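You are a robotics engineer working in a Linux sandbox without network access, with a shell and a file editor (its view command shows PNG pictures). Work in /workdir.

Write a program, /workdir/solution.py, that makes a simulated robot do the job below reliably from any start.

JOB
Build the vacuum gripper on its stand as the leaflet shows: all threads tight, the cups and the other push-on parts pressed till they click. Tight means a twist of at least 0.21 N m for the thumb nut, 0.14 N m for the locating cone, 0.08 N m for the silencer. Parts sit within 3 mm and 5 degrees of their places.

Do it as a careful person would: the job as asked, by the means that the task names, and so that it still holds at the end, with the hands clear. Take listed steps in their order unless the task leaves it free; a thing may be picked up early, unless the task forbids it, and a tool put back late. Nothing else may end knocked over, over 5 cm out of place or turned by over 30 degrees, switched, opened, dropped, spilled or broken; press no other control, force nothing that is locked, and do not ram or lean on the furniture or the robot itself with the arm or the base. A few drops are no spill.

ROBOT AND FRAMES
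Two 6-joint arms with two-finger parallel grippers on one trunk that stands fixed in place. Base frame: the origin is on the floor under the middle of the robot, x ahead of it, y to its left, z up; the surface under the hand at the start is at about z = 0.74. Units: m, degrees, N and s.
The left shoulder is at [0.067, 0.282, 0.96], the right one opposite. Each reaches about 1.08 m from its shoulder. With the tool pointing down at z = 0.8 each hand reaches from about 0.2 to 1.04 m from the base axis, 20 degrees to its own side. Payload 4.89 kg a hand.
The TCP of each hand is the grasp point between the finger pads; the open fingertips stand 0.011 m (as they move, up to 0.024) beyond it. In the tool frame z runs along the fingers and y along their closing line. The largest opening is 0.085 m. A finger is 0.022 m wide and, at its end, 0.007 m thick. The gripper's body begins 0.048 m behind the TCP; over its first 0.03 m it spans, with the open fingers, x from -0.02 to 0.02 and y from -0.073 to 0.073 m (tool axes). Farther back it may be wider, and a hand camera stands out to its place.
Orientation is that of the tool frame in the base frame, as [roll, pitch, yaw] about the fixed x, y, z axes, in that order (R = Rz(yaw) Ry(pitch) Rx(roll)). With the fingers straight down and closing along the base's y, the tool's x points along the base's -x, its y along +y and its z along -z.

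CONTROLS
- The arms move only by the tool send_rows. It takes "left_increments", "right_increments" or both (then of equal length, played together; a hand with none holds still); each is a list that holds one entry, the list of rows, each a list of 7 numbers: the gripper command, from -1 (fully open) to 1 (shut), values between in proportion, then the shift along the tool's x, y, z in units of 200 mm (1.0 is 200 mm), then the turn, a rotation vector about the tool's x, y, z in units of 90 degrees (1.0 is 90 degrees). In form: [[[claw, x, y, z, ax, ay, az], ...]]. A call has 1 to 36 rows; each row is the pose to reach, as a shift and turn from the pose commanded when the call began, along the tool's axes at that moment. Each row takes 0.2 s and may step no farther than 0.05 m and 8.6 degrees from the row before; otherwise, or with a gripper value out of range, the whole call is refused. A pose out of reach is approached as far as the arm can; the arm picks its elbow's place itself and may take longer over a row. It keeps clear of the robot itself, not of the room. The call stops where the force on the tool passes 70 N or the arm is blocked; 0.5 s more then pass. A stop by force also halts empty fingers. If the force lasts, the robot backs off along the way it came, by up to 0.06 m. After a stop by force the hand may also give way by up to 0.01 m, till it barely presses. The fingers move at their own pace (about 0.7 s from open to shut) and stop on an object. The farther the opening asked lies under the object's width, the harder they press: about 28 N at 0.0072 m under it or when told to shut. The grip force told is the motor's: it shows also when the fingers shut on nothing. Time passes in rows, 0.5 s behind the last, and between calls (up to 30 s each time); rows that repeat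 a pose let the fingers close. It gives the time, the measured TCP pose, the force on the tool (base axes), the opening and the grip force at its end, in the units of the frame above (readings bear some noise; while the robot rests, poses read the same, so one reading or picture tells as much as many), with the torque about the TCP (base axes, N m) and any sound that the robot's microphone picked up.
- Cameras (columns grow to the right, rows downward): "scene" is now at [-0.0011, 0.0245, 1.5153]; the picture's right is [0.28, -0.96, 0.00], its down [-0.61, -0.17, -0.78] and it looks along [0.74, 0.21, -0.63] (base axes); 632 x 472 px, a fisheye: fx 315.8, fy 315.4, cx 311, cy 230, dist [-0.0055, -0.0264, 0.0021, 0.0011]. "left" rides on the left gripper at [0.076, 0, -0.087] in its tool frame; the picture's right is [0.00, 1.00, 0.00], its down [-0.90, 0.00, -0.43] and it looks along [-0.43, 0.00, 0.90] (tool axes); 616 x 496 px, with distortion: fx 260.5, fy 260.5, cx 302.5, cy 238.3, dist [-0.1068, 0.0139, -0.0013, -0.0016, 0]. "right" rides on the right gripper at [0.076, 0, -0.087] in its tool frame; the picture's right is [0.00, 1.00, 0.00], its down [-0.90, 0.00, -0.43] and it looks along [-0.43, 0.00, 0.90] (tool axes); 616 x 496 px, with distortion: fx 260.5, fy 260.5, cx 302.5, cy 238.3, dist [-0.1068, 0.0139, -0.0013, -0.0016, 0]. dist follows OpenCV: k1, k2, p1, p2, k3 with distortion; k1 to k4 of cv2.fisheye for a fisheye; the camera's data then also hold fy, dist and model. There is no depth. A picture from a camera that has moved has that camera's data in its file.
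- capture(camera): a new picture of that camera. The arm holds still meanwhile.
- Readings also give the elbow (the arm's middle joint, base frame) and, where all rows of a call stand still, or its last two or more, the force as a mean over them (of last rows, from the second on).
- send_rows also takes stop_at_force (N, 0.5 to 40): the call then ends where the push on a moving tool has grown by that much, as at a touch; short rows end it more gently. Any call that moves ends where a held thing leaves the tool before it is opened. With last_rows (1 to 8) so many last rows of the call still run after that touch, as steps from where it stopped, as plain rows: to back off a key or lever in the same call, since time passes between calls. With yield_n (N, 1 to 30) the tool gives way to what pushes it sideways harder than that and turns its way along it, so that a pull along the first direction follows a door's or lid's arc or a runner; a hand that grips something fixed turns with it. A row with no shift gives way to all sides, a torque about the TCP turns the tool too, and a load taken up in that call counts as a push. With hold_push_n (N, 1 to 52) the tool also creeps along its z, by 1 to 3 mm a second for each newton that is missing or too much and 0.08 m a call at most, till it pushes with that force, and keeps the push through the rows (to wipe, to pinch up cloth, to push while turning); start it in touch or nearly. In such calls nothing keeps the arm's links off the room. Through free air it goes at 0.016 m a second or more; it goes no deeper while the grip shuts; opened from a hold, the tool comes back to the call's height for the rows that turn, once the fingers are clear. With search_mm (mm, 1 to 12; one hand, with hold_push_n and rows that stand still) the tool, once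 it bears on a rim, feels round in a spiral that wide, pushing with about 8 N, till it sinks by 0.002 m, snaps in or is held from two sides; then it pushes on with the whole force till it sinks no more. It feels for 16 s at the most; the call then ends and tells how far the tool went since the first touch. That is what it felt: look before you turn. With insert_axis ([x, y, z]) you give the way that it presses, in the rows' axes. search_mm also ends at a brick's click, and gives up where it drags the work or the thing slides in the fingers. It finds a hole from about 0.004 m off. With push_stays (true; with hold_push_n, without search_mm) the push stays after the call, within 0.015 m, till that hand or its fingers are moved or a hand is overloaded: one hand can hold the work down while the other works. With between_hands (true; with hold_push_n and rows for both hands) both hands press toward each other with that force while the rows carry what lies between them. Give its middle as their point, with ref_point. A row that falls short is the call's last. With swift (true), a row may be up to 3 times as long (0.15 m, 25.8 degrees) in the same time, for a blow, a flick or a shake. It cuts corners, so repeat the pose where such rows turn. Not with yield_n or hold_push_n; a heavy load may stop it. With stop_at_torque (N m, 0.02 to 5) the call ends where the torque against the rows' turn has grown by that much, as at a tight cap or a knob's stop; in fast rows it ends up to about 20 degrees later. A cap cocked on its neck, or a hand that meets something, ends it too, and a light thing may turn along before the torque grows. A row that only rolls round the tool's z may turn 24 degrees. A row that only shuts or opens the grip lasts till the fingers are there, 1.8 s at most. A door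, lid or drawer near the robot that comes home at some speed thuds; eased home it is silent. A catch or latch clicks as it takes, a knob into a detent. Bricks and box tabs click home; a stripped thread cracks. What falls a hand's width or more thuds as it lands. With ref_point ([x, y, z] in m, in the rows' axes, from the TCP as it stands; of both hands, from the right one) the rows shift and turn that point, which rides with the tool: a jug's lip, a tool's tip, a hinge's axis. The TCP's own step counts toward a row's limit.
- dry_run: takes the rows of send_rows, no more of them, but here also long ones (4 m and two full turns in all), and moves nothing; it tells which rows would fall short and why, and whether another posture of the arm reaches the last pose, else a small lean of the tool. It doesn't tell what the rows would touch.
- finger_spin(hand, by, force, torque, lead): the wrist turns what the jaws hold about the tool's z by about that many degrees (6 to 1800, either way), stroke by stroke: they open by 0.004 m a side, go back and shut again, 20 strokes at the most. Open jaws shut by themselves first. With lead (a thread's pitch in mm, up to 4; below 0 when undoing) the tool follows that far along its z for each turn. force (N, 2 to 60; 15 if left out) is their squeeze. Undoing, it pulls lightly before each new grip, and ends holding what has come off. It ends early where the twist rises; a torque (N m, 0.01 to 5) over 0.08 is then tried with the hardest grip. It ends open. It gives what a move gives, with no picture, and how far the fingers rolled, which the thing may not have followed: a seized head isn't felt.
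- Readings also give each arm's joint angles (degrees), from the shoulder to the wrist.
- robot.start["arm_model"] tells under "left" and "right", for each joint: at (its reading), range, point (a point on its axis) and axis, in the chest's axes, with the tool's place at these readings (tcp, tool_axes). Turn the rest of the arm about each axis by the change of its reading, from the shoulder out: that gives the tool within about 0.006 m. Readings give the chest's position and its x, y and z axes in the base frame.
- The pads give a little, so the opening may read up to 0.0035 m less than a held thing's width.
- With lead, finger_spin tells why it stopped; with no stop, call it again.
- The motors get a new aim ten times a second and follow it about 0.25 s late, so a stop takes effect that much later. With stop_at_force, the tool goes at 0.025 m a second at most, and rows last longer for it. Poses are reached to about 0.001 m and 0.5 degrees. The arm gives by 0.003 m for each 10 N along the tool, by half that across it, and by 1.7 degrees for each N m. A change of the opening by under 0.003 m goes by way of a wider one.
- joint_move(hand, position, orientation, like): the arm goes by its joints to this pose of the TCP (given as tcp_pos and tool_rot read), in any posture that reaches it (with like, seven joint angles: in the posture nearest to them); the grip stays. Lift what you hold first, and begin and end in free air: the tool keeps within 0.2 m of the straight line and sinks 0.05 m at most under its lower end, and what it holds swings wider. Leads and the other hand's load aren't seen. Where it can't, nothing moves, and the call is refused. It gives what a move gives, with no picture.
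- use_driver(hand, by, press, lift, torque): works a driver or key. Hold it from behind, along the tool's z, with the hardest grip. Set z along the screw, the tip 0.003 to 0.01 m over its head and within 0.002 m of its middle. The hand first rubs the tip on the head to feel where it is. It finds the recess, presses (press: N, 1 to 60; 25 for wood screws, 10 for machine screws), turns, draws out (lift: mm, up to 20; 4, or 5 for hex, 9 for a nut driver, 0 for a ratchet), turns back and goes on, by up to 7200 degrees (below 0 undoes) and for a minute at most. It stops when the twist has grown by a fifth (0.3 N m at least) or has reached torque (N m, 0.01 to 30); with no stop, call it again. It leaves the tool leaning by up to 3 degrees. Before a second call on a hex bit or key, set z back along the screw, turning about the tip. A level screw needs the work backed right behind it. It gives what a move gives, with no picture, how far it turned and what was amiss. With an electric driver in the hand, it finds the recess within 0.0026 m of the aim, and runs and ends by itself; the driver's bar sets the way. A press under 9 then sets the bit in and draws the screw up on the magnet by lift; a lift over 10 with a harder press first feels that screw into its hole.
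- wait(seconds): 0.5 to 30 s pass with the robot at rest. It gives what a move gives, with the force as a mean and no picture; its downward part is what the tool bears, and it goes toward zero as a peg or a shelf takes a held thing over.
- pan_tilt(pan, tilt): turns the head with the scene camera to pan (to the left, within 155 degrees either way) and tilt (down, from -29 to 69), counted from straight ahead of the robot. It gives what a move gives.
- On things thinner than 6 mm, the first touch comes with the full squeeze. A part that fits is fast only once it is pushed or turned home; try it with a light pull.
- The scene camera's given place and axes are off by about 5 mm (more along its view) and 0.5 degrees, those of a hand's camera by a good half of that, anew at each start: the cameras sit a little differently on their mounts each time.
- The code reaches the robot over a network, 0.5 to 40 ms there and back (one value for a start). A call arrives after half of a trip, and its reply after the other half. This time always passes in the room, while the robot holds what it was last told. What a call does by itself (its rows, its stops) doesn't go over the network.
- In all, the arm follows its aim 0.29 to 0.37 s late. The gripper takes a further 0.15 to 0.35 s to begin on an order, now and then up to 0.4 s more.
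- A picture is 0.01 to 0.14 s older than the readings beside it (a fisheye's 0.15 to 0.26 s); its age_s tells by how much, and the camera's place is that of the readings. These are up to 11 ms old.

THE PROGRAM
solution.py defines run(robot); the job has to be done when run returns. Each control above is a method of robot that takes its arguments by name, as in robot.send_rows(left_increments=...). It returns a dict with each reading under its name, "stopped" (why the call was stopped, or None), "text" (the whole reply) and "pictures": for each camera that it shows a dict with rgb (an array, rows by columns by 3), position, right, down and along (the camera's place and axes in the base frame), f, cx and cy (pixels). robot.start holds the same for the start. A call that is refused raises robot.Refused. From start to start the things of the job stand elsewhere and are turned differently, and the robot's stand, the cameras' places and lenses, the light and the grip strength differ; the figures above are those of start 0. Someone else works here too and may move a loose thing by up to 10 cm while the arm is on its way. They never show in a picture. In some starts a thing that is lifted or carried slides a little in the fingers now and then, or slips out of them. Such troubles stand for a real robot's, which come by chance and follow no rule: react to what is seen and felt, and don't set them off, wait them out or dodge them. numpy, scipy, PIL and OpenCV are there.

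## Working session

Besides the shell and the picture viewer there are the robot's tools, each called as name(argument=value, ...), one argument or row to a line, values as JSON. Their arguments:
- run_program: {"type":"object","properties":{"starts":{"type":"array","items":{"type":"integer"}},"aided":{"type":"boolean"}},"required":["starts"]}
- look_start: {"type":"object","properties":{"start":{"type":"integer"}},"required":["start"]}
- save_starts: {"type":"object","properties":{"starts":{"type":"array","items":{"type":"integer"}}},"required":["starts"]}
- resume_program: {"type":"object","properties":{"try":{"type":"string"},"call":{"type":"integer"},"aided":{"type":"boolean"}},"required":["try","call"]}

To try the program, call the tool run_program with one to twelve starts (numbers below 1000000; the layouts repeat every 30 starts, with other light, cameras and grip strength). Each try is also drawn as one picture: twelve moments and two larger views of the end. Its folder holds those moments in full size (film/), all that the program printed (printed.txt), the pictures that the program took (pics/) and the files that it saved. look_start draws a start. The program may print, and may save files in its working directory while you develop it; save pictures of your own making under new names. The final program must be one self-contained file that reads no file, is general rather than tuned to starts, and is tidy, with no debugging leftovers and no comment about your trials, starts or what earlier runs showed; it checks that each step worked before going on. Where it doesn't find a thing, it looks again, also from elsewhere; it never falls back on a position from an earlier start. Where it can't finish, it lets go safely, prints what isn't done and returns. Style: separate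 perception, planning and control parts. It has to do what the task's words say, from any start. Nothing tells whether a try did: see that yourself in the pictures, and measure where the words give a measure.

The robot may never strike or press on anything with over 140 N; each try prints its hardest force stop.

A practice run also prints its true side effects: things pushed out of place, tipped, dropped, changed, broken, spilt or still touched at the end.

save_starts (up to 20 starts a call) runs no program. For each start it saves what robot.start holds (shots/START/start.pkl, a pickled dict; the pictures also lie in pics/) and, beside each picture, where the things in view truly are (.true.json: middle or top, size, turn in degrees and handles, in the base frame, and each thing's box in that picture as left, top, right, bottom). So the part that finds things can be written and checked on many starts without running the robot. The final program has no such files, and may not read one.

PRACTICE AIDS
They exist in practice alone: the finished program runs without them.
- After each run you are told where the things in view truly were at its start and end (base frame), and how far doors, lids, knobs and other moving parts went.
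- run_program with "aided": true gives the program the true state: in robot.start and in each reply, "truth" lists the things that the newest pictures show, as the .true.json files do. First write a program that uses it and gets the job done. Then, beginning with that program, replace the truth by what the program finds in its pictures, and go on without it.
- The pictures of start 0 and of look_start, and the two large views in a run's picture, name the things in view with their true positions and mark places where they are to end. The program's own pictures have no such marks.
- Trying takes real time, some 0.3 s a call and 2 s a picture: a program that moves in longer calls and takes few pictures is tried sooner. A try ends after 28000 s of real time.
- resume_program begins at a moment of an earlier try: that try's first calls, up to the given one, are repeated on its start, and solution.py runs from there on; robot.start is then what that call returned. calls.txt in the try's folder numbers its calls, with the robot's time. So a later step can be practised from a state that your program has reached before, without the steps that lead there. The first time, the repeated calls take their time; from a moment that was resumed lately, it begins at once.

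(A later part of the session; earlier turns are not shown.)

```bash
cd /workdir; cat p/d_planning.py p/e_control.py
```

```text
# ======================================================================================
# Planning
# ======================================================================================

FINGER_ROOM = 0.009     # how much wider than a part the fingers open
LOOSE_TOP = 0.08        # the hand travels above the tallest loose part


class Relief:
    """The height of the things above each spot of the bench."""

    CELL, CORNER, SHAPE = 0.002, np.array([0.3, -0.95]), (560, 950)

    def __init__(self, things):
        self.heights, self._widened = np.full(self.SHAPE, TABLE, np.float32), {}
        for thing in things:
            cells = self.cells(thing.hull)
            window = tuple(slice(max(index.min() - 8, 0), min(index.max() + 9, size)) for index, size in zip(cells, self.SHAPE))
            x, y = np.mgrid[window] * self.CELL + self.CORNER[:, None, None]
            tops = 2 - thing.depth(np.dstack([x, y, np.full(x.shape, 2.0)]), -UP)
            self.heights[window] = np.maximum(self.heights[window], tops)

    def cells(self, points):
        return tuple(np.clip(np.rint((points[..., k] - self.CORNER[k]) / self.CELL), 0, self.SHAPE[k] - 1).astype(int) for k in (0, 1))

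    def overlap(self, points, margin):
        """By how much each set of points has to rise to clear all that lies within the margin beside it."""
        if margin not in self._widened:
            size = 2 * round(margin / self.CELL) + 1
            self._widened[margin] = cv2.dilate(self.heights, cv2.getStructuringElement(cv2.MORPH_ELLIPSE, (size, size)))
        return (self._widened[margin][self.cells(points)] - points[..., 2]).max(-1)

    def room(self, points):
        """The level distance from each point to the nearest thing."""
        return cv2.distanceTransform((self.heights <= TABLE + MM).astype(np.uint8), cv2.DIST_L2, 5)[self.cells(points)] * self.CELL


@functools.cache
def hand_points(gap):
    """Points on the hand's outline, closest together at the fingertips."""
    points = []
    for box in gripper(gap) + CAMERA_HOUSING:
        step = 0.004 if box.high[2] > 0 else 0.008
        axes = [np.linspace(low, high, math.ceil((high - low) / step) + 1) for low, high in zip(box.low, box.high)]
        lattice = np.stack(np.meshgrid(*axes), axis=-1).reshape(-1, 3)
        points.append(lattice[np.isclose(lattice, box.high).any(1) | np.isclose(lattice, box.low)[:, :2].any(1)])
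    return np.vstack(points)


def grasp_on(kind, pitch, flipped, lying):
    """The tool in the frame of a part. `pitch` counts from coming down along the part's axis."""
    tool = tool_pose((0, 0, 0), 180 * flipped, pitch) @ frame((0, 0, 0.008 - fingertip(kind.width)))
    corners = apply(tool, [(x, 0, fingertip(kind.width)) for x in (-0.011, 0.011)])
    along = kind.grip - corners[:, 2].min() if abs(pitch) <= 90 else kind.high[2] - 0.005 - corners[:, 2].max()
    downward = np.sign(tool[0, 2]) * lying
    too_deep = max((corners[:, 0] * downward).max() - (kind.high[0] - 0.0025), 0)
    return shifted(tool, (-downward * too_deep, 0, along))


def stance(pose):
    """How a part rests: "upright", "lying" or "inverted"."""
    return "upright" if pose[2, 2] > 0.99 else "inverted" if pose[2, 2] < -0.99 else "lying"


def alike(kind, pose):
    """The poses in which a part looks the same, with its y level."""
    if not kind.round:
        turns = (0, 180) if kind is CROSS_ARM else (0,)
    elif stance(pose) != "lying":
        turns = range(0, 360, 6)
    else:
        across = pose[:3, :3].T @ np.cross(UP, pose[:3, 2])
        turns = (heading(across) - 90, heading(across) + 90)
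    poses = [pose @ frame(turn=(0, 0, turn)) for turn in turns]
    if kind is SPRING and stance(pose) == "lying":
        poses += [other @ frame(2 * kind.middle, (0, 180, 0)) for other in poses]
    return np.array(poses)


@dataclass(frozen=True)
class Grip:
    """One way of holding a part."""
    side: str
    pitch: float
    flipped: bool
    lying: bool

    def on(self, kind):
        return grasp_on(kind, self.pitch, self.flipped, self.lying)


@dataclass
class Move:
    """A part goes from `start` to `goal` in one grip: to the seat of `step`, or else to a spot on the bench."""
    part: Thing
    grip: Grip
    start: np.ndarray
    goal: np.ndarray
    cost: float
    step: Step = None


class Planner:
    """Chooses hands, grips, spots on the bench and ways."""

    DETOUR = 4.0    # the cost of setting a part down once more

    def __init__(self, arms, scene):
        self.arms, self.scene = arms, scene
        self.failed = []
        self.site_clear = False

    def parking(self, side):
        return tool_pose((0.45, 0.6 * self.arms[side].outward, 1.05), 0)

    def viewpoints(self, side, attempt):
        """Poses from which one hand sees its half of the bench; other ones at each attempt."""
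        arm = self.arms[side]
        if attempt == 0:
            return ([tool_pose((0.76, y * arm.outward, 0.97), 0) for y in (0.55, 0.33, 0.11)]
                    + [tool_pose((0.95, y * arm.outward, 0.96), 0, 18) for y in (0.11, 0.33, 0.55)])
        places = [(0.68, 0.6), (0.68, 0.35), (0.68, 0.1), (0.86, 0.0), (0.88, 0.25), (0.88, 0.5)]
        poses = [tool_pose((x, y * arm.outward, 0.98), 0) for x, y in places]
        return [tool_pose(pose[:3, 3], arm.azimuth(pose) + 120 * (-1) ** attempt) for pose in poses]

    def round_about(self, side, place, height, turns=(-135, -45, 45, 135)):
        """Poses from which one hand sees a place from all sides."""
        arm, pose = self.arms[side], tool_pose((*place[:2], height), 0)
        return [arm.drawn_in(tool_pose(pose[:3, 3], arm.azimuth(pose) + turn * arm.outward), 0.01) for turn in turns]

    def move_for(self, step):
        """What to move next, so that a step gets done."""
        blockers = [] if self.site_clear else self.in_the_way()
        move = next(filter(None, itertools.chain(map(self.aside, blockers), map(self.unblock, blockers))), None)
        self.site_clear = move is None
        parts = sorted((part for part in self.scene.loose if part.kind is step.kind), key=lambda part: distance(part.pose, self.scene.seat(step)))
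        return move or next(filter(None, (self.next_move(part, step) for part in parts)), None)

    def move_in_place(self, step):
        """A grip on a part that is on its seat already."""
        part = self.scene.built[step]
        ways = self.at_seat(step, self.scene.without(part))
        grip = min(ways, key=lambda grip: ways[grip][0], default=None)
        return grip and Move(part, grip, shifted(ways[grip][1], part.pose[:3, 3] - ways[grip][1][:3, 3]), ways[grip][1], 0, step)

    def headroom(self, tool, gap, part):
        """How far the hand can sink from this pose before its fingers meet anything but the part."""
        return -Relief(self.scene.without(part)).overlap(apply(tool, hand_points(round(gap, 3))), 0.002)

    def grips(self, kind, lying=False, pitches=None):
        pitches = pitches or range(-150 if lying else -60, 151 if lying else 61, 5)
        return [Grip(side, pitch, flipped, lying) for side in self.arms for pitch in pitches
                for flipped in ((False,) if kind.round else (False, True))]

    def ways(self, kind, pose, relief, grips, step=None):
        """For each grip that works on a part at this pose: its cost, and the pose that the part counts as having."""
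        poses, points, found = alike(kind, pose), hand_points(kind.width + FINGER_ROOM), {}
        threaded = step is not None and step.joint == "thread"
        for grip in grips:
            arm, tools = self.arms[grip.side], poses @ grip.on(kind)
            pitch = np.degrees(np.arccos(np.clip(-tools[:, 2, 2], -1, 1)))
            slack, roll = np.minimum(arm.slack(tools), arm.slack(raised(tools, 0.05)) + 0.003), arm.roll(tools)
            usable = (pitch < 62) & (slack > 0.003) & (abs(roll) < arm.ROLL_LIMIT) & (tools[:, 1, 3] * arm.outward > -0.3)
            index = np.flatnonzero(usable & (abs(tools[:, 2, 1]) < 0.2))
            if not len(index) or (threaded and grip.pitch):
                continue
            costs = (pitch / (20 if step else 30)) ** 2 + np.clip(1 - slack / 0.02, 0, 1) * 2
            costs += abs(roll - 150) / 100 if threaded else (roll / 170) ** 4 * 0.5 + abs(roll) / 900
            for side, tool in self.failed:
                costs += 2 * (side == grip.side) * (np.linalg.norm((tools - tool)[:, :3] * (1, 1, 1, 20), axis=(1, 2)) < 0.6)
            hand, wrist = apply_each(tools[index], points), arm.underside(tools[index])
            if np.isfinite(Thing(kind, poses[index[0]]).depth(hand[0], UP, 0.001)).any():
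                continue
            for margin, cost in ((0.002, np.inf), (0.004, 3), (0.008, 1), (0.014, 0.3)):
                costs[index] += np.where(relief.overlap(hand, margin) > -0.001, cost, 0)
            costs[index] += np.where(relief.overlap(wrist, 0.014) > -0.005, np.inf, 0)
            costs[index] += 2 * (relief.overlap(hand[:, points[:, 2] < -0.05], 0.014) > -0.012)
            best = index[costs[index].argmin()]
            if np.isfinite(costs[best]):
                found[grip] = float(costs[best]), poses[best]
        return found

    def at_seat(self, step, obstacles):
        seat = raised(self.scene.seat(step), 0.007 if step.kind is CROSS_ARM else 0.001)
        return self.ways(step.kind, seat, Relief(obstacles), self.grips(step.kind), step)

    def next_move(self, part, step):
        """The next move that brings a part, or one that blocks it, nearer to having it at its seat."""
        kind, obstacles = part.kind, self.scene.without(part)
        relief, onward = Relief(obstacles), self.at_seat(step, obstacles)
        if stance(part.pose) != "upright":
            return self.right_up(part, onward) or self.unblock(part)
        picks = self.ways(kind, part.pose, relief, self.grips(kind))
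        moves = [Move(part, grip, picks[grip][1], onward[grip][1], picks[grip][0] + onward[grip][0], step) for grip in picks if grip in onward]
        direct = min(moves, key=lambda move: move.cost, default=None)
        if direct and direct.cost < self.DETOUR + min(cost for cost, _ in onward.values()):
            return direct
        relay = self.to_bench(part, 0, picks, onward, self.scene.seat(step))
        return min(filter(None, (direct, relay)), key=lambda move: move.cost, default=None) or self.unblock(part)

    def right_up(self, part, onward):
        """Stands a fallen part up, or else lays it where it can be stood up."""
        if not part.kind.round:
            return None
        picks = self.ways(part.kind, part.pose, Relief(self.scene.without(part)), self.grips(part.kind, lying=True))
        steep = {grip: way for grip, way in picks.items() if 35 <= abs(grip.pitch) <= 50}
        tipping = {grip: (0, None) for grip in self.grips(part.kind, True, (-45, -40, 40, 45))}
        return (self.to_bench(part, 0, steep, onward) or self.to_bench(part, 0, steep)
                or self.to_bench(part, 90, picks, tipping))

    def aside(self, part, away_from=None):
        """Moves a part to a free spot, just as it rests."""
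        lying = stance(part.pose) != "upright"
        picks = self.ways(part.kind, part.pose, Relief(self.scene.without(part)), self.grips(part.kind, lying))
        step = next(step for step in STEPS if step.kind is part.kind and step not in self.scene.built)
        onward = None if lying else self.at_seat(step, self.scene.without(part))
        return (self.to_bench(part, 90 * lying, picks, onward, self.scene.seat(step), away_from)
                or self.to_bench(part, 90 * lying, picks, away_from=away_from))

    def unblock(self, part):
        """Moves the neighbour that most hinders taking a part."""
        grips = self.grips(part.kind, stance(part.pose) != "upright")
        neighbours = sorted((other for other in self.scene.loose if other is not part), key=lambda other: distance(other.pose, part.pose))
        neighbours = [other for other in neighbours[:6] if distance(other.pose, part.pose) < 0.3]
        neighbours.sort(key=lambda other: not self.ways(part.kind, part.pose, Relief(self.scene.without(part, other)), grips))
        return next(filter(None, (self.aside(other, part) for other in neighbours)), None)

    def to_bench(self, part, tilt, picks, onward=None, bound_for=None, away_from=None):
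        """The cheapest move to a free spot, from which one of the onward grips can take the part further."""
        kind, moves = part.kind, []
        if not picks or onward == {}:
            return None
        picks, onward = cheapest(picks), onward and cheapest(onward)
        relief = Relief(self.scene.without(part) + self.scene.to_come(kind))
        for remoteness, spot in self.spots(part, tilt, relief, [*picks], [*(onward or ())], bound_for, away_from):
            puts = self.ways(kind, spot, relief, picks)
            takes = self.ways(kind, spot, relief, onward) if puts and onward else {}
            further = min((takes[grip][0] + onward[grip][0] for grip in takes), default=np.inf) if onward else 0
            if np.isfinite(further):
                moves += [Move(part, grip, picks[grip][1], puts[grip][1], picks[grip][0] + puts[grip][0] + further + remoteness + self.DETOUR)
                          for grip in puts]
            if len({id(move.goal.base) for move in moves}) >= 5:
                break
        return min(moves, key=lambda move: move.cost, default=None)

    def spots(self, part, tilt, relief, first_grips, then_grips, bound_for, away_from):
        """Free places on the bench, the handiest first, each with its cost."""
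        kind = part.kind
        places = np.array([(x, y, TABLE) for x in np.arange(0.62, 1.0, 0.02) for y in np.arange(-0.7, 0.7, 0.02)])
        room, inland = relief.room(places) - kind.high[1], self.scene.inland(places)
        costs = np.linalg.norm(places - part.middle, axis=1) + 40 * np.maximum(0.06 - room, 0) + 15 * np.maximum(0.1 - inland, 0)
        costs += np.linalg.norm(places - bound_for[:3, 3], axis=1) if bound_for is not None else 0
        for grips in filter(None, (first_grips, then_grips)):
            slack = [self.arms[side].slack(np.array([tool_pose(place, 0) for place in places + 0.04 * UP])) for side in {grip.side for grip in grips}]
            costs += 40 * np.maximum(0.025 - np.max(slack, axis=0), 0)
        usable = (room > 0.015) & (inland > 0.035)
        if away_from is not None:
            usable &= np.linalg.norm(places - away_from.middle, axis=1) > distance(part.pose, away_from.pose) + 0.1
        costs[~usable] = np.inf
        for _ in range(40):
            best = costs.argmin()
            if not np.isfinite(costs[best]):
                return
            for turn in (0,) if kind.round and not tilt else range(0, 360, 30):
                spot = frame(places[best], (0, 0, turn)) @ kind.resting(tilt)
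                footprint = apply(spot, kind.hull) * (1, 1, 0) + (TABLE + 0.002) * UP
                if relief.overlap(footprint, 0.014) < 0 and self.scene.inland(footprint).min() > 0.01:
                    yield costs[best], spot
            costs[np.linalg.norm(places - places[best], axis=1) < 0.03] = np.inf

    def in_the_way(self):
        """The loose parts that would end up under the growing gripper, or be hemmed in by it."""
        found = []
        for part in self.scene.loose:
            if distance(part.pose, self.scene.stand.pose) > 0.2 + 2 * part.kind.radius + 0.15 or part.kind is BEAM:
                continue
            standing = self.scene.without(*self.scene.loose)
            later = Relief(standing + self.scene.to_come(part.kind))
            footprint = part.hull * (1, 1, 0) + (TABLE + 0.002) * UP
            grips = self.grips(part.kind, stance(part.pose) != "upright")
            now, then = (min((cost for cost, _ in self.ways(part.kind, part.pose, relief, grips).values()), default=np.inf)
                         for relief in (Relief(standing), later))
            if Relief(self.scene.to_come(part.kind)).overlap(footprint, 0.008) > 0 or then > now + self.DETOUR:
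                found.append(part)
        return found

    def route(self, side, start, goal, gap, part=None, hold=None):
        """Up, across just above all things, and down."""
        arm, relief = self.arms[side], Relief(self.scene.without(part))
        points = hand_points(round(gap, 3))[::3]
        if part is not None:
            points = np.vstack([points, apply(hold, part.kind.hull)])
        height = min(start[2, 3], goal[2, 3])
        for _ in range(2):
            ends = [arm.drawn_in(raised(pose, max(height - pose[2, 3], 0))) for pose in (start, goal)]
            across = np.array([arm.drawn_in(pose) for pose in [ends[0], *arm.between(*ends, step=0.02)]])
            hand = apply_each(across, points)
            lift = np.max([relief.overlap(hand, 0.024) + 0.012, relief.overlap(arm.underside(across), 0.024) + 0.012,
                           TABLE + LOOSE_TOP - hand[..., 2].min(1)], axis=0)
            height = max(height, (across[:, 2, 3] + lift).max())
        ends = [arm.drawn_in(raised(pose, max(height - pose[2, 3], 0))) for pose in (start, goal)]
        step = 0.04 if part is None else 0.03
        legs = [[arm.drawn_in(pose) for pose in arm.between(a, b, step)] for a, b in zip([start, *ends], [*ends, goal]) if not np.allclose(a, b, atol=1e-4)]
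        return [pose for leg in legs for pose in leg + leg[-1:]] or [goal]


def cheapest(ways, count=4):
    """The few cheapest ways of each hand."""
    ranked = sorted(ways, key=lambda grip: ways[grip][0])
    return {grip: ways[grip] for side in ("left", "right") for grip in [grip for grip in ranked if grip.side == side][:count]}


# ======================================================================================
# Control
# ======================================================================================

class Mishap(Exception):
    """Something did not go as planned."""


class Hand:
    """Moves one hand, and keeps what it feels and hears.

    Rows count from the commanded pose, which no reading tells: `aim` estimates it and `doubt` is its variance.
    `part` is the thing in the fingers and `hold` its pose in the tool's frame."""

    def __init__(self, robot, side):
        self.robot, self.side, self.arm = robot, side, Arm(robot.start, side)
        self.claw, self.heard = -1.0, []
        self.part = self.hold = None
        self._read(robot.start)
        self.aim, self.doubt = self.tool, 1.0
        self.camera = Camera(robot.start["pictures"][side], self.tool)

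    def _read(self, reply):
        self.tool = frame(reply[f"{self.side}_tcp_pos"])
        self.tool[:3, :3] = Rotation.from_euler("xyz", reply[f"{self.side}_tool_rot"], degrees=True).as_matrix()
        self.gap, self.force = reply[f"{self.side}_finger_gap"], np.array(reply[f"{self.side}_ft_force"])
        self.twist = -np.dot(reply[f"{self.side}_moment"], self.tool[:3, 2])
        self.stopped = reply["stopped"] or ""
        self.heard += re.findall(r"\w+", " ".join(re.findall(r"heard: (.*)", reply["text"])))

    def _call(self, control, aim=None, **arguments):
        """Calls a control of the robot; `aim` is the commanded pose behind it, if nothing interferes."""
        try:
            reply = control(**arguments)
        except self.robot.Refused as refusal:
            raise Mishap(f"the robot refused: {refusal}") from refusal
        self._read(reply)
        if aim is None or self.stopped or np.linalg.norm((aim - self.tool)[:3, 3]) > 0.01:
            self.aim, self.doubt = self.tool, 1.0
        else:
            self.doubt += (np.linalg.norm((aim - self.aim)[:3, 3]) / 0.2) ** 2 + 0.05
            self.aim = aim
            if np.linalg.norm((aim - self.tool)[:3, 3]) < 0.002:
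                self.doubt /= self.doubt + 1
                self._trust_reading(self.doubt)
        if self.part:
            part, self.part.pose = self.part, self.tool @ self.hold
            if self.gap < part.kind.width / 2:
                self.part = None
                raise Mishap(f"the {part.kind.name} has left the fingers")
        return reply

    def _trust_reading(self, share):
        miss = inverse(self.aim) @ self.tool
        self.aim = self.aim @ frame(share * miss[:3, 3], share * turn_of(miss))

    def _rows(self, poses, **options):
        rows = [[self.claw, *(step[:3, 3] / 0.2).tolist(), *(turn_of(step) / 90).tolist()] for step in inverse(self.aim) @ np.array(poses)]
        self._call(self.robot.send_rows, None if "hold_push_n" in options else poses[-1], **{f"{self.side}_increments": [rows]}, **options)
        if "limit" in self.stopped:
            raise Mishap(f"the {self.side} hand ran into something")

    def follow(self, poses):
        """Goes through free air."""
        poses = [pose for a, b in zip([self.aim, *poses], poses) for pose in line(a, b, 0.046, 8.2)]
        for first in range(0, len(poses), 20):
            self._rows(poses[first:first + 20])
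            if self.stopped:
                raise Mishap(f"the {self.side} hand was stopped: {self.stopped}")
        if np.linalg.norm((poses[-1] - self.tool)[:3, 3]) > 0.015:
            raise Mishap(f"the {self.side} hand fell short")

    def settle(self, goal, marks, tolerance=0.0004):
        """Goes to a pose close by, till the marks (points in the tool's frame) stand right over their places."""
        for attempt in range(5):
            self._trust_reading(0.5 if attempt else 0.0)
            self.follow([goal])
            if np.linalg.norm((apply(self.tool, marks) - apply(goal, marks))[:, :2], axis=1).max() < tolerance:
                break

    def feel(self, goal, step, force=3.0):
        """Goes straight toward a pose, and tells whether it touched something on the way."""
        poses = line(self.aim, goal, step)
        for first in range(0, len(poses), 36):
            self._rows(poses[first:first + 36], stop_at_force=force)
            if self.stopped:
                return True
        return False

    def press(self, force, rows=4):
        """Pushes straight down."""
        self._rows([self.aim] * rows, hold_push_n=force, insert_axis=(-self.aim[2, :3]).tolist())

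    def roll(self, by, step=20.0, **options):
        """Turns about the tool's z, the way that tightens if `by` is positive."""
        calls = math.ceil(abs(by) / 160)
        for _ in range(calls):
            self._rows(line(self.aim, self.aim @ frame(turn=(0, 0, by / calls)), 1.0, step), **options)
            if self.stopped:
                break

    def spin(self, by, lead, torque):
        """Screws a part in, stroke by stroke, and tells whether the twist rose to the torque."""
        reply = self._call(self.robot.finger_spin, hand=self.side, by=by, lead=lead, torque=torque)
        self.claw = claw_for(self.gap)
        if "nothing" in self.stopped:
            raise Mishap("the part left the fingers while it was turned")
        return "rose to the torque" in reply["text"]

    def close_on(self, part, hold):
        """Shuts the fingers on a part that should come to lie at `hold`."""
        self.claw = 1.0
        self._rows([self.aim])
        if abs(self.gap - part.kind.width) > 0.004:
            self.open_to(part.kind.width + FINGER_ROOM)
            raise Mishap(f"the fingers did not close on the {part.kind.name} as they should")
        seen = inverse(self.tool) @ part.pose
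        middle = apply(seen, part.kind.middle) * (1, 0, 1)
        self.hold = frame(turn=(0, turn_of(seen @ inverse(hold))[1], 0)) @ hold
        self.part, self.hold = part, shifted(self.hold, middle - apply(self.hold, part.kind.middle))

    def open_to(self, gap):
        self.part, self.claw = None, claw_for(gap)
        self._rows([self.aim])

    def look(self):
        self._call(self.robot.wait, self.aim, seconds=0.5)
        return View(self.camera, self.robot.capture(camera=self.side)["pictures"][self.side]["rgb"], self.tool, self.gap)


def claw_for(gap):
    return max(1 - 2 * gap / 0.085, -1.0)
```

```bash
cd /workdir; cat p/f_job.py; cat src/devhook.py; cat dev.py; cat build.py; cat lg.sh
```

```text
# ======================================================================================
# The job
# ======================================================================================

class Stuck(Exception):
    """There is no way on."""


class Job:
    """Works through the leaflet, and takes stock anew after each mishap."""

    MISHAPS = 25
    PROBES = [(0, 0, 0)] + [(0.0012 * math.cos(angle), 0.0012 * math.sin(angle), 0) for angle in np.radians((0, 180, 60, 240, 120, 300))]

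    def __init__(self, robot):
        self.hands = {side: Hand(robot, side) for side in ("left", "right")}
        self.scene = Scene()
        self.planner = Planner({side: hand.arm for side, hand in self.hands.items()}, self.scene)
        self.done = []
        self.way_back = None

    @property
    def to_do(self):
        return [step for step in STEPS if step not in self.done]

    def work(self):
        for _ in range(self.MISHAPS):
            try:
                self.let_go()
                self.survey()
                while self.to_do:
                    self.advance(self.to_do[0])
                return
            except Mishap as mishap:
                print(f"Taking stock again, because {mishap}.")
        raise Stuck("too many things went wrong")

    def advance(self, step):
        """Makes one move toward getting a step done."""
        move = self.planner.move_in_place(step) if step in self.scene.built else self.planner.move_for(step)
        if move is None:
            raise Stuck(f"no way was found to fit the {step.name}")
        hand = self.hands[move.grip.side]
        if not self.take(hand, move):
            return
        if move.step is None:
            self.set_down(hand, move.goal)
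            return
        if step not in self.scene.built:
            self.mate(hand, move)
        self.fasten(hand, step)
        self.inspect(hand, step)
        self.done.append(step)

    # Looking round

    def survey(self):
        """Finds all things, from new viewpoints as long as one is missing."""
        views, cameras = [], []
        for attempt in range(3):
            for side in self.hands:
                views += self.tour(side, self.planner.viewpoints(side, attempt))
            if self.scene.stand is None:
                if not find_fixtures(views, self.scene):
                    continue
                for side in reversed(self.hands):
                    views += self.tour(side, self.planner.round_about(side, self.scene.stand.middle - (0.035, 0, 0), TABLE + 0.17))
                orient_stand(views, self.scene)
                cameras = [hand.camera for hand in self.hands.values()]
            if not take_stock(views, self.scene, cameras):
                break
        if self.scene.stand is None:
            raise Stuck("the stand was not found")
        self.done = [step for step in self.done if step in self.scene.built]
        self.planner.site_clear = False

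    def tour(self, side, poses):
        views = []
        for pose in poses:
            self.travel(self.hands[side], pose, 0.085)
            views.append(self.hands[side].look())
        return views

    def look(self, hand):
        """Takes a picture, and makes sure that the loose parts in it have not been moved."""
        view = hand.look()
        for part in self.scene.loose:
            if part is not hand.part and view.shows_bench_for(part):
                raise Mishap(f"a {part.kind.name} is no longer where it was")
        return view

    # Getting about

    def travel(self, hand, goal, gap=None):
        """Brings a hand to a pose, with the other one out of the way."""
        for other in self.hands.values():
            if other is not hand and distance(other.aim, self.planner.parking(other.side)) > 0.02:
                self.fly(other, self.planner.parking(other.side))
        self.fly(hand, goal, gap)

    def fly(self, hand, goal, gap=None):
        route = self.planner.route(hand.side, hand.aim, goal, gap or hand.gap, hand.part, hand.hold)
        hand.claw = claw_for(gap) if gap else hand.claw
        hand.follow(route)

    def rise_over(self, hand, part):
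        """Lifts the open fingers off a part."""
        hand.follow([hand.arm.drawn_in(pose) for pose in line(hand.aim, raised(hand.aim, self.clearance(hand.aim, part)), 0.02)])

    @staticmethod
    def clearance(tool, part):
        """How far the tool has to rise for its fingertips to be over a part."""
        return part.hull[:, 2].max() + 0.008 - apply(tool, hand_points(part.kind.width + FINGER_ROOM))[:, 2].min()

    def let_go(self):
        """Puts back what a hand still carries, and lifts the hands clear."""
        for hand in self.hands.values():
            if hand.part and self.way_back is not None:
                goal, self.way_back = self.way_back, None
                self.lower(hand, goal)
            if hand.part:
                hand.open_to(hand.part.kind.width + FINGER_ROOM)
            if hand.aim[2, 3] < TABLE + 0.2:
                hand.follow([hand.arm.drawn_in(pose) for pose in line(hand.aim, raised(hand.aim, TABLE + 0.21 - hand.aim[2, 3]), 0.02)])

    # Handling the parts

    def take(self, hand, move):
        """Grips a part. Tells False if it stands so far off that the move has to be planned anew."""
        part, grasp, gap = move.part, move.grip.on(move.part.kind), move.part.kind.width + FINGER_ROOM
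        tool, believed = move.start @ grasp, part.pose
        lift = self.clearance(tool, part) + max(TABLE + LOOSE_TOP - part.hull[:, 2].max() - 0.008, 0)
        self.travel(hand, hand.arm.drawn_in(raised(tool, lift)), gap)
        views = [self.look(hand)]
        if part in self.scene.loose and not track_loose(views, self.scene, part):
            raise Mishap(f"the {part.kind.name} is not where it was")
        if np.linalg.norm(part.hull - apply(believed, part.kind.hull), axis=1).max() > 0.004 and not part.kind.round or distance(part.pose, believed) > 0.004:
            self.planner.site_clear = False
            return False
        start = shifted(move.start, part.middle - apply(believed, part.kind.middle)) if part.tilt < 5 and part.kind.round else part.pose @ inverse(believed) @ move.start
        part.pose, tool = start, start @ grasp
        hand.settle(hand.arm.drawn_in(raised(tool, self.clearance(tool, part)), 0.001), [(0, 0, 0)], 0.0012)
        if hand.feel(tool, 0.005, 4) and hand.tool[2, 3] > tool[2, 3] + 0.003:
            self.planner.failed.append((hand.side, tool))
            raise Mishap(f"the fingers met something on their way to the {part.kind.name}")
        hand.close_on(part, inverse(grasp))
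        self.way_back = start if part in self.scene.loose else None
        return True

    def watch_load(self, hand, view):
        """Finds how far the carried part has slid in the fingers."""
        part = hand.part
        track_height([view], self.scene, part, np.arange(-0.014, 0.0021, 0.001), (0.4, 0.2, 1, 0.3, 1.5, 0.3), hand.tool)
        hand.hold = inverse(view.tool) @ part.pose

    def lower(self, hand, goal):
        """Puts the carried part on the bench."""
        part = hand.part
        self.travel(hand, hand.arm.drawn_in(raised(goal, LOOSE_TOP) @ inverse(hand.hold)))
        self.watch_load(hand, hand.look())
        tool = goal @ inverse(hand.hold)
        if hand.feel(raised(tool, 0.008), 0.005, 4) and hand.tool[2, 3] > tool[2, 3] + 0.02:
            raise Mishap(f"the spot for the {part.kind.name} is taken")
        hand.feel(raised(tool, -min(0.003, self.planner.headroom(tool, hand.gap, part) - 0.001)), 0.0015)
        hand.open_to(part.kind.width + FINGER_ROOM)
        part.pose = shifted(goal, (part.pose - goal)[:3, 3] * (1, 1, 0))
        self.rise_over(hand, part)

    def set_down(self, hand, goal):
        part = hand.part
        self.lower(hand, goal)
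        if not track_loose([self.look(hand)], self.scene, part):
            raise Mishap(f"the {part.kind.name} did not stay where it was put")

    def mate(self, hand, move):
        """Brings the carried part over its pin and slips it on."""
        step, part = move.step, move.part
        turn = inverse(self.scene.seat(step)) @ move.goal
        turn[:3, 3] = 0
        marks = [(0, 0, 0)] if part.kind.round else [(-0.04, 0, 0), (0.04, 0, 0)]
        for attempt in range(3):
            over = hand.arm.drawn_in(raised(self.scene.seat(step) @ turn, step.entry + 0.02) @ inverse(hand.hold), 0.001)
            self.travel(hand, over) if attempt == 0 else hand.follow([over])
            view = self.look(hand)
            track_assembly([view], self.scene, step)
            self.watch_load(hand, view)
            seated = self.scene.seat(step) @ turn @ inverse(hand.hold)
            depth = min(0.002, self.planner.headroom(seated, hand.gap, part) - 0.001)
            if hand.feel(raised(seated, step.entry + 0.003), 0.004):
                continue
            for probe in self.PROBES:
                hand.settle(raised(shifted(seated, probe), step.entry + 0.002), apply(hand.hold, marks))
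                hand.heard.clear()
                hand.feel(raised(shifted(seated, probe), -depth), 0.0015)
                if self.height(hand, step) > step.entry - 0.0025:
                    hand.press(4)
                if self.height(hand, step) < step.entry - 0.0025:
                    self.scene.loose.remove(part)
                    self.scene.built[step], self.way_back = part, None
                    return
                hand.follow([raised(hand.aim, 0.003)])
        raise Mishap(f"the {step.name} did not go on its pin")

    def height(self, hand, step):
        """How far the carried part is above its seat."""
        return (hand.tool @ hand.hold - self.scene.seat(step))[2, 3]

    def fasten(self, hand, step):
        """Brings a part home that is on its pin, and lets go of it."""
        part = hand.part
        if step.joint == "thread":
            self.screw(hand, step)
        elif step.joint == "click":
            for force in (5, 9, 14, 20):
                if "snap" not in hand.heard:
                    hand.press(force)
            if "snap" not in hand.heard:
                raise Mishap(f"the {step.name} did not click")
        elif step.joint == "rest":
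            hand.press(10)
        else:
            for _ in range(4):
                depth = min(self.height(hand, step), self.planner.headroom(hand.tool, hand.gap, part) - 0.001)
                if depth > 0.002:
                    hand.feel(raised(hand.aim, -depth), 0.0015, 5)
        if hand.part:
            hand.open_to(part.kind.width + FINGER_ROOM)
        part.pose = shifted(part.pose, (self.scene.seat(step) - part.pose)[:3, 3])
        self.rise_over(hand, part)

    def screw(self, hand, step):
        """Starts the thread under a light push, runs the part down and tightens it."""
        part = hand.part
        hand.press(4)
        hand.roll(hand.arm.roll(hand.aim) + 160, 15, hold_push_n=4)
        hand.open_to(part.kind.width + FINGER_ROOM)
        hand.roll(hand.arm.roll(hand.aim) - 60)
        turns = step.entry / MM / step.lead
        if not any(hand.spin(1080, step.lead, step.torque * 1.4) for _ in range(math.ceil(turns / 3) + 1)):
            raise Mishap(f"the {step.name} did not get tight")

    def inspect(self, hand, step):
        """Makes sure by eye that a part sits on its seat."""
        part, views = self.scene.built[step], [self.look(hand)]
        seat = self.scene.seat(step)
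        part.pose = seat @ frame(turn=(0, 0, heading((inverse(seat) @ part.pose)[:, 0])))
        track_assembly(views, self.scene)
        home, seen = part.pose, Thing(part.kind, part.pose)
        explain(views, self.scene, self.scene.without(part))
        present = evidence(views, part.kind, home[None])[0]
        self.scene.built[step] = seen
        merit = track_height(views, self.scene, seen, np.arange(-0.002, step.entry + 0.002, 0.001), (0.5, 0.5, 1, 2, 2, 2), home)
        self.scene.built[step] = part
        off = inverse(home) @ seen.pose
        print("  inspect", step.name, "ev %.2f match %.2f" % (present, merit), np.round(off[:3, 3] / MM, 1), np.round(turn_of(off), 1))
        if not part.kind.round:
            refine(views, [Body([part], (0.5, 0.5, 0, 0, 0, 2), home)], self.scene.things, (6, 4, 2))

    def finish(self):
        """Leaves the hands empty and clear."""
        for _ in range(3):
            try:
                self.let_go()
                for hand in self.hands.values():
                    self.fly(hand, self.planner.parking(hand.side))
                return
            except Mishap as mishap:
                print(f"While clearing the hands, {mishap}.")


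def run(robot):
    job = Job(robot)
    try:
        job.work()
    except Stuck as reason:
        print(f"Stopping, because {reason}.")
    job.finish()
    print("Not done: " + ", ".join(step.name for step in job.to_do) + "." if job.to_do else "The gripper is built.")

# ---------------- development hooks (not part of the final program) ----------------
import os, pickle, time, traceback
np.set_printoptions(suppress=True, linewidth=220)
DEV = dict(calls=0, time=0.0, truth=None, looks=[], tag='', job=None, start=int(re.search(r'start(\d+)', os.getcwd()).group(1)) if 'start' in os.getcwd() else -1)
KN = {v: k for k, v in list(globals().items()) if isinstance(v, Kind)}
NAMES = {'gripper beam':BEAM,'cross arm':CROSS_ARM,'vacuum ejector':EJECTOR,'thumb nut':NUT,'silencer':SILENCER,'vacuum filter':FILTER,'air coupling':PLUG,'part sensor':SENSOR,'locating cone':CONE,'coil spring':SPRING,'bellows cup':CUP}
LOG = None
def log(*a):
    global LOG
    LOG = LOG or open('log.txt', 'w', buffering=1)
    print('%4d %6.1f' % (DEV['calls'], DEV['time']), *a, file=LOG)
_print = print
def print(*a, **k):
    if 'file' not in k:
        log('>>', *a)
        if str(a[0]).startswith('  '): return
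    _print(*a, **k)
def state():
    job = DEV['job']; sc = job.scene; T = lambda t: t and (KN[t.kind], t.pose.copy())
    return dict(calls=DEV['calls'], bench=sc.bench and (sc.bench.kind.high, sc.bench.pose), stand=T(sc.stand), fixtures=[T(t) for t in sc.fixtures], loose=[T(t) for t in sc.loose],
                built={STEPS.index(s): T(t) for s, t in sc.built.items()}, done=[STEPS.index(s) for s in job.done], mounts={s: h.camera.mount.copy() for s, h in job.hands.items()},
                held={s: (T(h.part), h.hold) for s, h in job.hands.items() if h.part}, claws={s: h.claw for s, h in job.hands.items()})
class Spy:
    def __init__(self, robot):
        self._r, self.start, self.Refused = robot, robot.start, robot.Refused
    def __getattr__(self, name):
        def call(**k):
            DEV['calls'] += 1
            try: r = getattr(self._r, name)(**k)
            except self.Refused as e:
                log('REFUSED', name, e); raise
            DEV['time'] = r.get('time_s', DEV['time'])
            if name == 'capture':
                DEV['truth'] = r.get('truth'); DEV['rgb'] = r['pictures'][k['camera']]['rgb']
            else:
                side = k.get('hand') or next((x[:-11] for x in k if x.endswith('_increments')), None)
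                if side:
                    extra = [l for l in r['text'].split('\n') if not l.startswith(('left_', 'right_', 'chest', 'head', 'time_s', 'stops so far', 'left joints allow', 'right joints allow'))]
                    extra = [l.replace("; the commanded pose now lies on the row's line, as far along as the tool got", '').replace('the force on the tool changed by as much as was asked', 'F') for l in extra]
                    h = DEV['job'].hands[side]; d = ''
                    if h.part and DEV.get('step') and DEV['step'].kind is h.part.kind:
                        t = frame(r[side + '_tcp_pos']); t[:3, :3] = Rotation.from_euler('xyz', r[side + '_tool_rot'], degrees=True).as_matrix()
                        d = 'd%s' % np.round((t @ h.hold - DEV['job'].scene.seat(DEV['step']))[:3, 3] / MM, 1)
                    log('    .', side[0], len(k[side + '_increments'][0]) if name == 'send_rows' else name, {x: y for x, y in k.items() if not x.endswith('_increments') and x not in ('hand', 'insert_axis')} or '',
                        np.round(np.array(r[side + '_tcp_pos']) / MM, 1), d, 'f', r[side + '_ft_force'], 'mz', r[side + '_moment'][2], 'g', round(r[side + '_finger_gap'] / MM, 1), *extra)
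            return r
        return call
def wrap_method(cls, name, before=None, after=None):
    f = getattr(cls, name)
    def g(self, *a, **k):
        if before: before(self, *a, **k)
        r = f(self, *a, **k)
        if after: after(self, r, *a, **k)
        return r
    setattr(cls, name, g)
def truth_near(part):
    T = [t for t in DEV['truth'] or [] if NAMES.get(t['name']) is part.kind]
    if not T: return ''
    t = min(T, key=lambda t: np.linalg.norm(t['centre'] - part.middle))
    return 'truth-belief %s foot %.0f yaw %s/%.1f tilt %s' % (np.round((t['centre'] - part.middle)[:2] / MM, 1), (t['foot_top_z'][0] - part.hull[:, 2].min()) / MM, t['yaw'], heading(part.pose[:, 0]), t['tilt'])
def after_look(hand, view):
    with open('looks.pkl', 'ab') as f:
        pickle.dump(dict(call=DEV['calls'], tag=DEV['tag'], side=hand.side, tool=hand.tool, gap=hand.gap, truth=DEV['truth'], state=state(), step=DEV.get('step') and STEPS.index(DEV['step']), png=cv2.imencode('.png', DEV['rgb'])[1]), f)
wrap_method(Hand, 'look', after=after_look)
def tagger(name):
    def before(self, *a, **k): DEV['tag'] = name; log(' ', name)
    return before
for _n in ('survey', 'mate', 'fasten', 'inspect', 'lower', 'let_go', 'finish'): wrap_method(Job, _n, tagger(_n))
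def before_advance(job, step):
    DEV['step'] = step; log('STEP', step.name, 'cpu %.0f' % time.process_time())
    with open('states.pkl', 'ab') as f: pickle.dump(state(), f)
wrap_method(Job, 'advance', before_advance)
def before_take(job, hand, move):
    DEV['tag'] = 'take'; DEV['was'] = move.part.pose
    log('  take', move.part.kind.name, np.round(move.start[:3, 3] / MM), 'tilt %.0f' % move.part.tilt, move.grip, 'cost %.1f' % move.cost, 'to', move.step.name if move.step else np.round(move.goal[:3, 3] / MM))
wrap_method(Job, 'take', before_take)
wrap_method(Hand, 'close_on', lambda h, part, hold: log('  close', 'moved', np.round((part.pose - DEV['was'])[:3, 3] / MM, 1), truth_near(part)))
def before_watch(job, hand, view): DEV['was'] = hand.part.pose
def after_watch(job, r, hand, view):
    d = inverse(hand.tool) @ hand.part.pose @ inverse(DEV['was']) @ hand.tool
    log('  load moved', np.round((hand.part.pose - DEV['was'])[:3, 3] / MM, 1), np.round(turn_of(d), 1), truth_near(hand.part), '| host', truth_near(job.scene.host(DEV['step'])) if DEV['tag'] == 'mate' else '')
wrap_method(Job, 'watch_load', before_watch, after_watch)
wrap_method(Job, 'inspect', after=lambda job, r, hand, step: log('  built', step.name, truth_near(job.scene.built[step])))
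wrap_method(Job, 'survey', after=lambda job, r: log('  surveyed; lacking', [k.name for k in job.scene.lacking()], 'stand', np.round(job.scene.stand.pose[:2, 3] / MM, 1), round(heading(job.scene.stand.pose[:, 0]), 1), [(p.kind.name, round(p.tilt)) for p in job.scene.loose if p.tilt > 5]))
_init = Job.__init__
def init(self, robot): _init(self, robot); DEV['job'] = self
Job.__init__ = init
_run = run
def run(robot):
    pickle.dump({k: v for k, v in robot.start.items() if k != 'truth'}, open('start.pkl', 'wb'))
    try: _run(Spy(robot))
    except Exception: log(traceback.format_exc()); _print(traceback.format_exc()[-700:])
    import resource; log('END cpu %.0f mem %d' % (time.process_time(), resource.getrusage(resource.RUSAGE_SELF).ru_maxrss / 1024))
import sys,os,glob,pickle,time,types
os.environ.setdefault('OPENBLAS_NUM_THREADS','1')
sys.path.insert(0,'/workdir'); import build
_n='lib_%d'%os.getpid(); open(f'/tmp/{_n}.py','w').write(build.source(os.environ.get('UPTO','z'))); sys.path.insert(0,'/tmp')
lib_=__import__(_n); globals().update({k:v for k,v in vars(lib_).items() if not k.startswith('__')})
np.set_printoptions(suppress=True,precision=2,linewidth=220)
NAMES={'gripper beam':BEAM,'cross arm':CROSS_ARM,'vacuum ejector':EJECTOR,'thumb nut':NUT,'silencer':SILENCER,'vacuum filter':FILTER,'air coupling':PLUG,'part sensor':SENSOR,'locating cone':CONE,'coil spring':SPRING,'bellows cup':CUP}
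KN={v:k for k,v in vars(lib_).items() if isinstance(v,Kind)}
def load(run):
    D=pickle.load(open(run+'/survey.pkl','rb')); cams={}; views=[]; truth={}
    for s in D['shots']:
        pic=dict(s['pic']); pic['rgb']=cv2.imdecode(pic['rgb'],1)
        if s['side'] not in cams: cams[s['side']]=Camera(pic,s['tool'])
        v=View(cams[s['side']],pic['rgb'],s['tool'],s['gap']); v.name=s['name']; v.side=s['side']; v.rgb=pic['rgb']; views.append(v)
        for t in s['truth']:
            if t['name'] in NAMES: truth[t['name'],round(t['centre'][0],2),round(t['centre'][1],2)]=t
    T=[]
    for t in truth.values():
        k=NAMES[t['name']]; th=Thing(k,frame((*t['centre'][:2],TABLE),(0,0,t['yaw']+(90 if k is CROSS_ARM else 0))))
        if not any(distance(th.pose,o.pose)<.005 for o in T): T.append(th)
    return views,list(cams.values()),T,D['start']
def stream(path):
    out=[]
    with open(path,'rb') as f:
        while True:
            try: out.append(pickle.load(f))
            except (EOFError,pickle.UnpicklingError): return out
def scene_from(S):
    sc=Scene(); T=lambda t:t and Thing(getattr(lib_,t[0]),t[1].copy())
    if S['bench']:
        h=S['bench'][0]/MM; sc.bench=Thing(Kind('bench',[Box('bench',(-h[0],h[0]),(-h[1],h[1]),(-1,0))]),S['bench'][1])
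    sc.stand=T(S['stand']); sc.fixtures=[T(t) for t in S['fixtures']]; sc.loose=[T(t) for t in S['loose']]; sc.built={STEPS[i]:T(t) for i,t in S['built'].items()}
    return sc
class Try:
    def __init__(self,run):
        self.run=glob.glob('/workdir/runs/'+run)[0]; self.start=pickle.load(open(self.run+'/start.pkl','rb')); self.looks=stream(self.run+'/looks.pkl')
        tool=lambda s:frame(self.start[s+'_tcp_pos'])@frame(turn=Rotation.from_euler('xyz',self.start[s+'_tool_rot'],degrees=True).as_rotvec(degrees=True))
        self.cams={s:Camera(self.start['pictures'][s],tool(s)) for s in ('left','right')}
        for s,c in self.cams.items(): c.first=c.mount; c.mount=self.looks[-1]['state']['mounts'][s]
        self.arms={s:Arm(self.start,s) for s in self.cams}
    def view(self,L):
        if isinstance(L,int): L=self.at(L)
        rgb=cv2.imdecode(L['png'],1); v=View(self.cams[L['side']],rgb,L['tool'],L['gap']); v.rgb=rgb; v.L=L; return v
    def at(self,call): return min(self.looks,key=lambda L:abs(L['call']-call))
    def scene(self,L):
        if isinstance(L,int): L=self.at(L)
        return scene_from(L['state'])
def drawn(v,things,scene=None,scale=1,crop=(0,0,616,400)):
    im=cv2.resize(v.image,None,fx=scale,fy=scale,interpolation=cv2.INTER_CUBIC)
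    for t in things:
        P=sightings(v,t,scene or things,2)[0]
        if len(P):
            for u in v.project(P): cv2.circle(im,tuple(np.round(((u+.5)*scale-.5)*16).astype(int)),10,(255,0,255),-1,cv2.LINE_AA,4)
    return im[crop[1]*scale:crop[3]*scale,crop[0]*scale:crop[2]*scale]
def sheet(ims,name='a',cols=3):
    ims=list(ims)
    while len(ims)%cols: ims.append(ims[0]*0)
    cv2.imwrite(f'/workdir/v/{name}.png',np.vstack([np.hstack(ims[k:k+cols]) for k in range(0,len(ims),cols)])[...,::-1])
def overlay(views,things,name='a',scale=1,cols=3,crop=(0,0,616,400),scene=None):
    sheet([drawn(v,things,scene,scale,crop) for v in views],name,cols)
RUNS=sorted(glob.glob('/workdir/runs/019_*'))
def around(v,point,half=60,scale=3,things=(),scene=None):
    u=v.project(np.array(point)); x,y=int(np.clip(u[0],half,616-half)),int(np.clip(u[1],half,496-half))
    return drawn(v,things,scene,scale,(x-half,y-half,x+half,y+half))
import glob,sys
def source(upto='z'):
    s=''.join(open(f).read() for f in sorted(glob.glob('/workdir/p/*.py')) if f.split('/')[-1][0]<=upto)
    return s.replace('#PAINTS#\n',open('/workdir/paints.txt').read())
if __name__=='__main__':
    s=source()
    for f in sys.argv[1:]: s+='\n'+open(f).read()
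    open('/workdir/solution.py','w').write(s); print(len(s.split('\n')),'lines')
#!/bin/bash
# lg.sh RUN from to [grep]
awk -v a=$2 -v b=$3 '$1>=a && $1<=b' /workdir/runs/$1/log.txt | sed -E "s/ +/ /g; s/\{'stop_at_force': ([0-9.]+)\}/F\1/; s/\{'hold_push_n': ([0-9.]+)\}/P\1/; s/stopped in row ([0-9]+) \((left|right) hand\): /STOP\1 /; s/truth-belief/tb/g; s/Grip\(side=|pitch=|flipped=|lying=//g; s/\{'by.*\} //; s/the twist at the wrist rose to the torque asked for/TIGHT/; s/; the commanded pose is now the measured one//; s/(left|right) joints allow a turn about the tool.s z of: \[[^]]*\]//; s/ \[[0-9. -]+\] d\[/ d[/; s/, / /g" | grep -E "${4:-.}" | cut -c1-${W:-190}
```

View /workdir/start0/pics/000_scene.png

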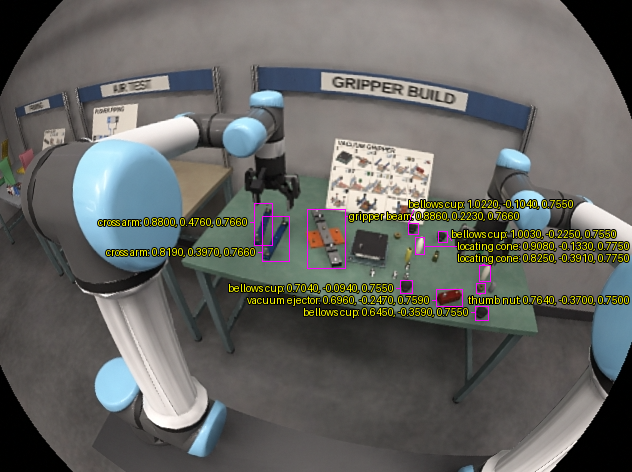

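```bash
cd /workdir; ls v | head -50; ls runs/020_start60; cat runs/020_start60/printed.txt | tail -30; grep -n "STEP\|>>" runs/020_start60/log.txt | cut -c1-150 | head -80
```

```text
a.png
b.png
bird0.png
bird1.png
c.png
leaf0.png
leaf1.png
leaf2.png
calls.txt
film
film.png
log.txt
looks.pkl
pics
printed.txt
solution.py
start.pkl
states.pkl
Taking stock again, because the fingers did not close on the spring as they should.
The gripper is built.
29:  65   95.1 STEP beam cpu 32
46:  83  155.3 STEP beam cpu 54
60:  98  198.2 STEP beam cpu 74
68: 105  230.0 >> Taking stock again, because the fingers did not close on the spring as they should.
87: 144  281.7 STEP beam cpu 104
101: 159  330.5 STEP beam cpu 123
123: 180  381.0 >>   inspect beam ev 0.48 match 0.56 [-0.2 -0.1  0.5] [-0.2  0.   0. ]
125: 180  381.0 STEP left cross arm cpu 139
147: 201  411.8 >>   inspect left cross arm ev 0.56 match 0.66 [ 0.1  0.2 -0.1] [ 0.4 -0.5  0. ]
149: 201  411.8 STEP right cross arm cpu 141
171: 222  444.8 >>   inspect right cross arm ev 0.60 match 0.37 [-0.5  0.5  0.1] [ 0.3  0.1 -0.4]
173: 222  444.8 STEP left thumb nut cpu 142
212: 260  633.5 >>   inspect left thumb nut ev 0.28 match 0.36 [ 0.1 -0.1  1. ] [-0.2  0.5  0. ]
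214: 260  633.5 STEP right thumb nut cpu 144
242: 287  816.0 >>   inspect right thumb nut ev 0.30 match 0.36 [ 0.1 -0.   1.1] [ 0.3  0.7 -0. ]
244: 287  816.0 STEP ejector cpu 146
268: 310  854.8 >>   inspect ejector ev 0.62 match 0.45 [ 0.5 -0.1  1.4] [ 0.  -0.1  0.1]
270: 310  854.8 STEP silencer cpu 148
287: 328  886.5 STEP silencer cpu 150
330: 370 1009.2 >>   inspect silencer ev 0.06 match 0.59 [ 0.  -0.3  2.6] [-0.1  0.7 -0. ]
332: 370 1009.2 STEP filter cpu 154
355: 392 1046.2 >>   inspect filter ev 0.44 match 0.58 [-0.2 -0.2  1.5] [ 0.  -1.1  0. ]
357: 392 1046.2 STEP plug cpu 157
372: 408 1073.4 STEP plug cpu 161
397: 432 1114.8 >>   inspect plug ev 0.09 match 0.46 [ 0.  -0.1  1.4] [-0.6 -0.1 -0. ]
399: 432 1114.8 STEP sensor cpu 165
426: 458 1156.0 >>   inspect sensor ev 0.37 match 0.71 [-0.2  0.1  1.4] [-0. -0. -0.]
428: 458 1156.0 STEP left cone cpu 169
443: 474 1186.2 STEP left cone cpu 171
471: 501 1295.4 >>   inspect left cone ev 0.46 match 0.51 [-0.3 -0.2  0.4] [ 0.2 -0.   0. ]
473: 501 1295.4 STEP right cone cpu 174
500: 527 1399.0 >>   inspect right cone ev 0.45 match 0.76 [-0.   0.2  0.5] [0.3 0.2 0. ]
502: 527 1399.0 STEP spring 1 on the left cross arm cpu 177
526: 550 1438.9 >>   inspect spring 1 on the left cross arm ev -0.04 match 0.43 [-0.2  0.1  1.8] [ 0.  -0.9  0. ]
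528: 550 1438.9 STEP spring 2 on the left cross arm cpu 180
548: 569 1470.7 >>   inspect spring 2 on the left cross arm ev -0.17 match 0.36 [-0.1  0.3 -1.9] [ 0.2 -0.  -0. ]
550: 569 1470.7 STEP spring 1 on the right cross arm cpu 183
573: 591 1510.0 >>   inspect spring 1 on the right cross arm ev -0.16 match 0.40 [ 0.  -0.1  0.2] [-0.6 -0.6 -0. ]
575: 591 1510.0 STEP spring 2 on the right cross arm cpu 187
594: 609 1541.1 >>   inspect spring 2 on the right cross arm ev 0.00 match 0.35 [-0.1  0.1  0.7] [-0.4 -1.  -0. ]
596: 609 1541.1 STEP cup 1 on the left cross arm cpu 191
621: 633 1580.4 >>   inspect cup 1 on the left cross arm ev 0.38 match 0.61 [-0.3 -0.1  1.3] [-0.1 -0.1 -0. ]
623: 633 1580.4 STEP cup 2 on the left cross arm cpu 195
644: 653 1616.4 >>   inspect cup 2 on the left cross arm ev 0.00 match 0.46 [-0.1  0.   0.6] [ 0.   0.1 -0. ]
646: 653 1616.4 STEP cup 1 on the right cross arm cpu 199
669: 675 1647.6 >>   inspect cup 1 on the right cross arm ev 0.15 match 0.52 [-0.3  0.   0.8] [-0.1  0.2 -0. ]
671: 675 1647.6 STEP cup 2 on the right cross arm cpu 202
693: 696 1681.1 >>   inspect cup 2 on the right cross arm ev 0.28 match 0.43 [-0.4  0.1  1.4] [-0.1 -1.  -0. ]
700: 699 1688.5 >> The gripper is built.
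```

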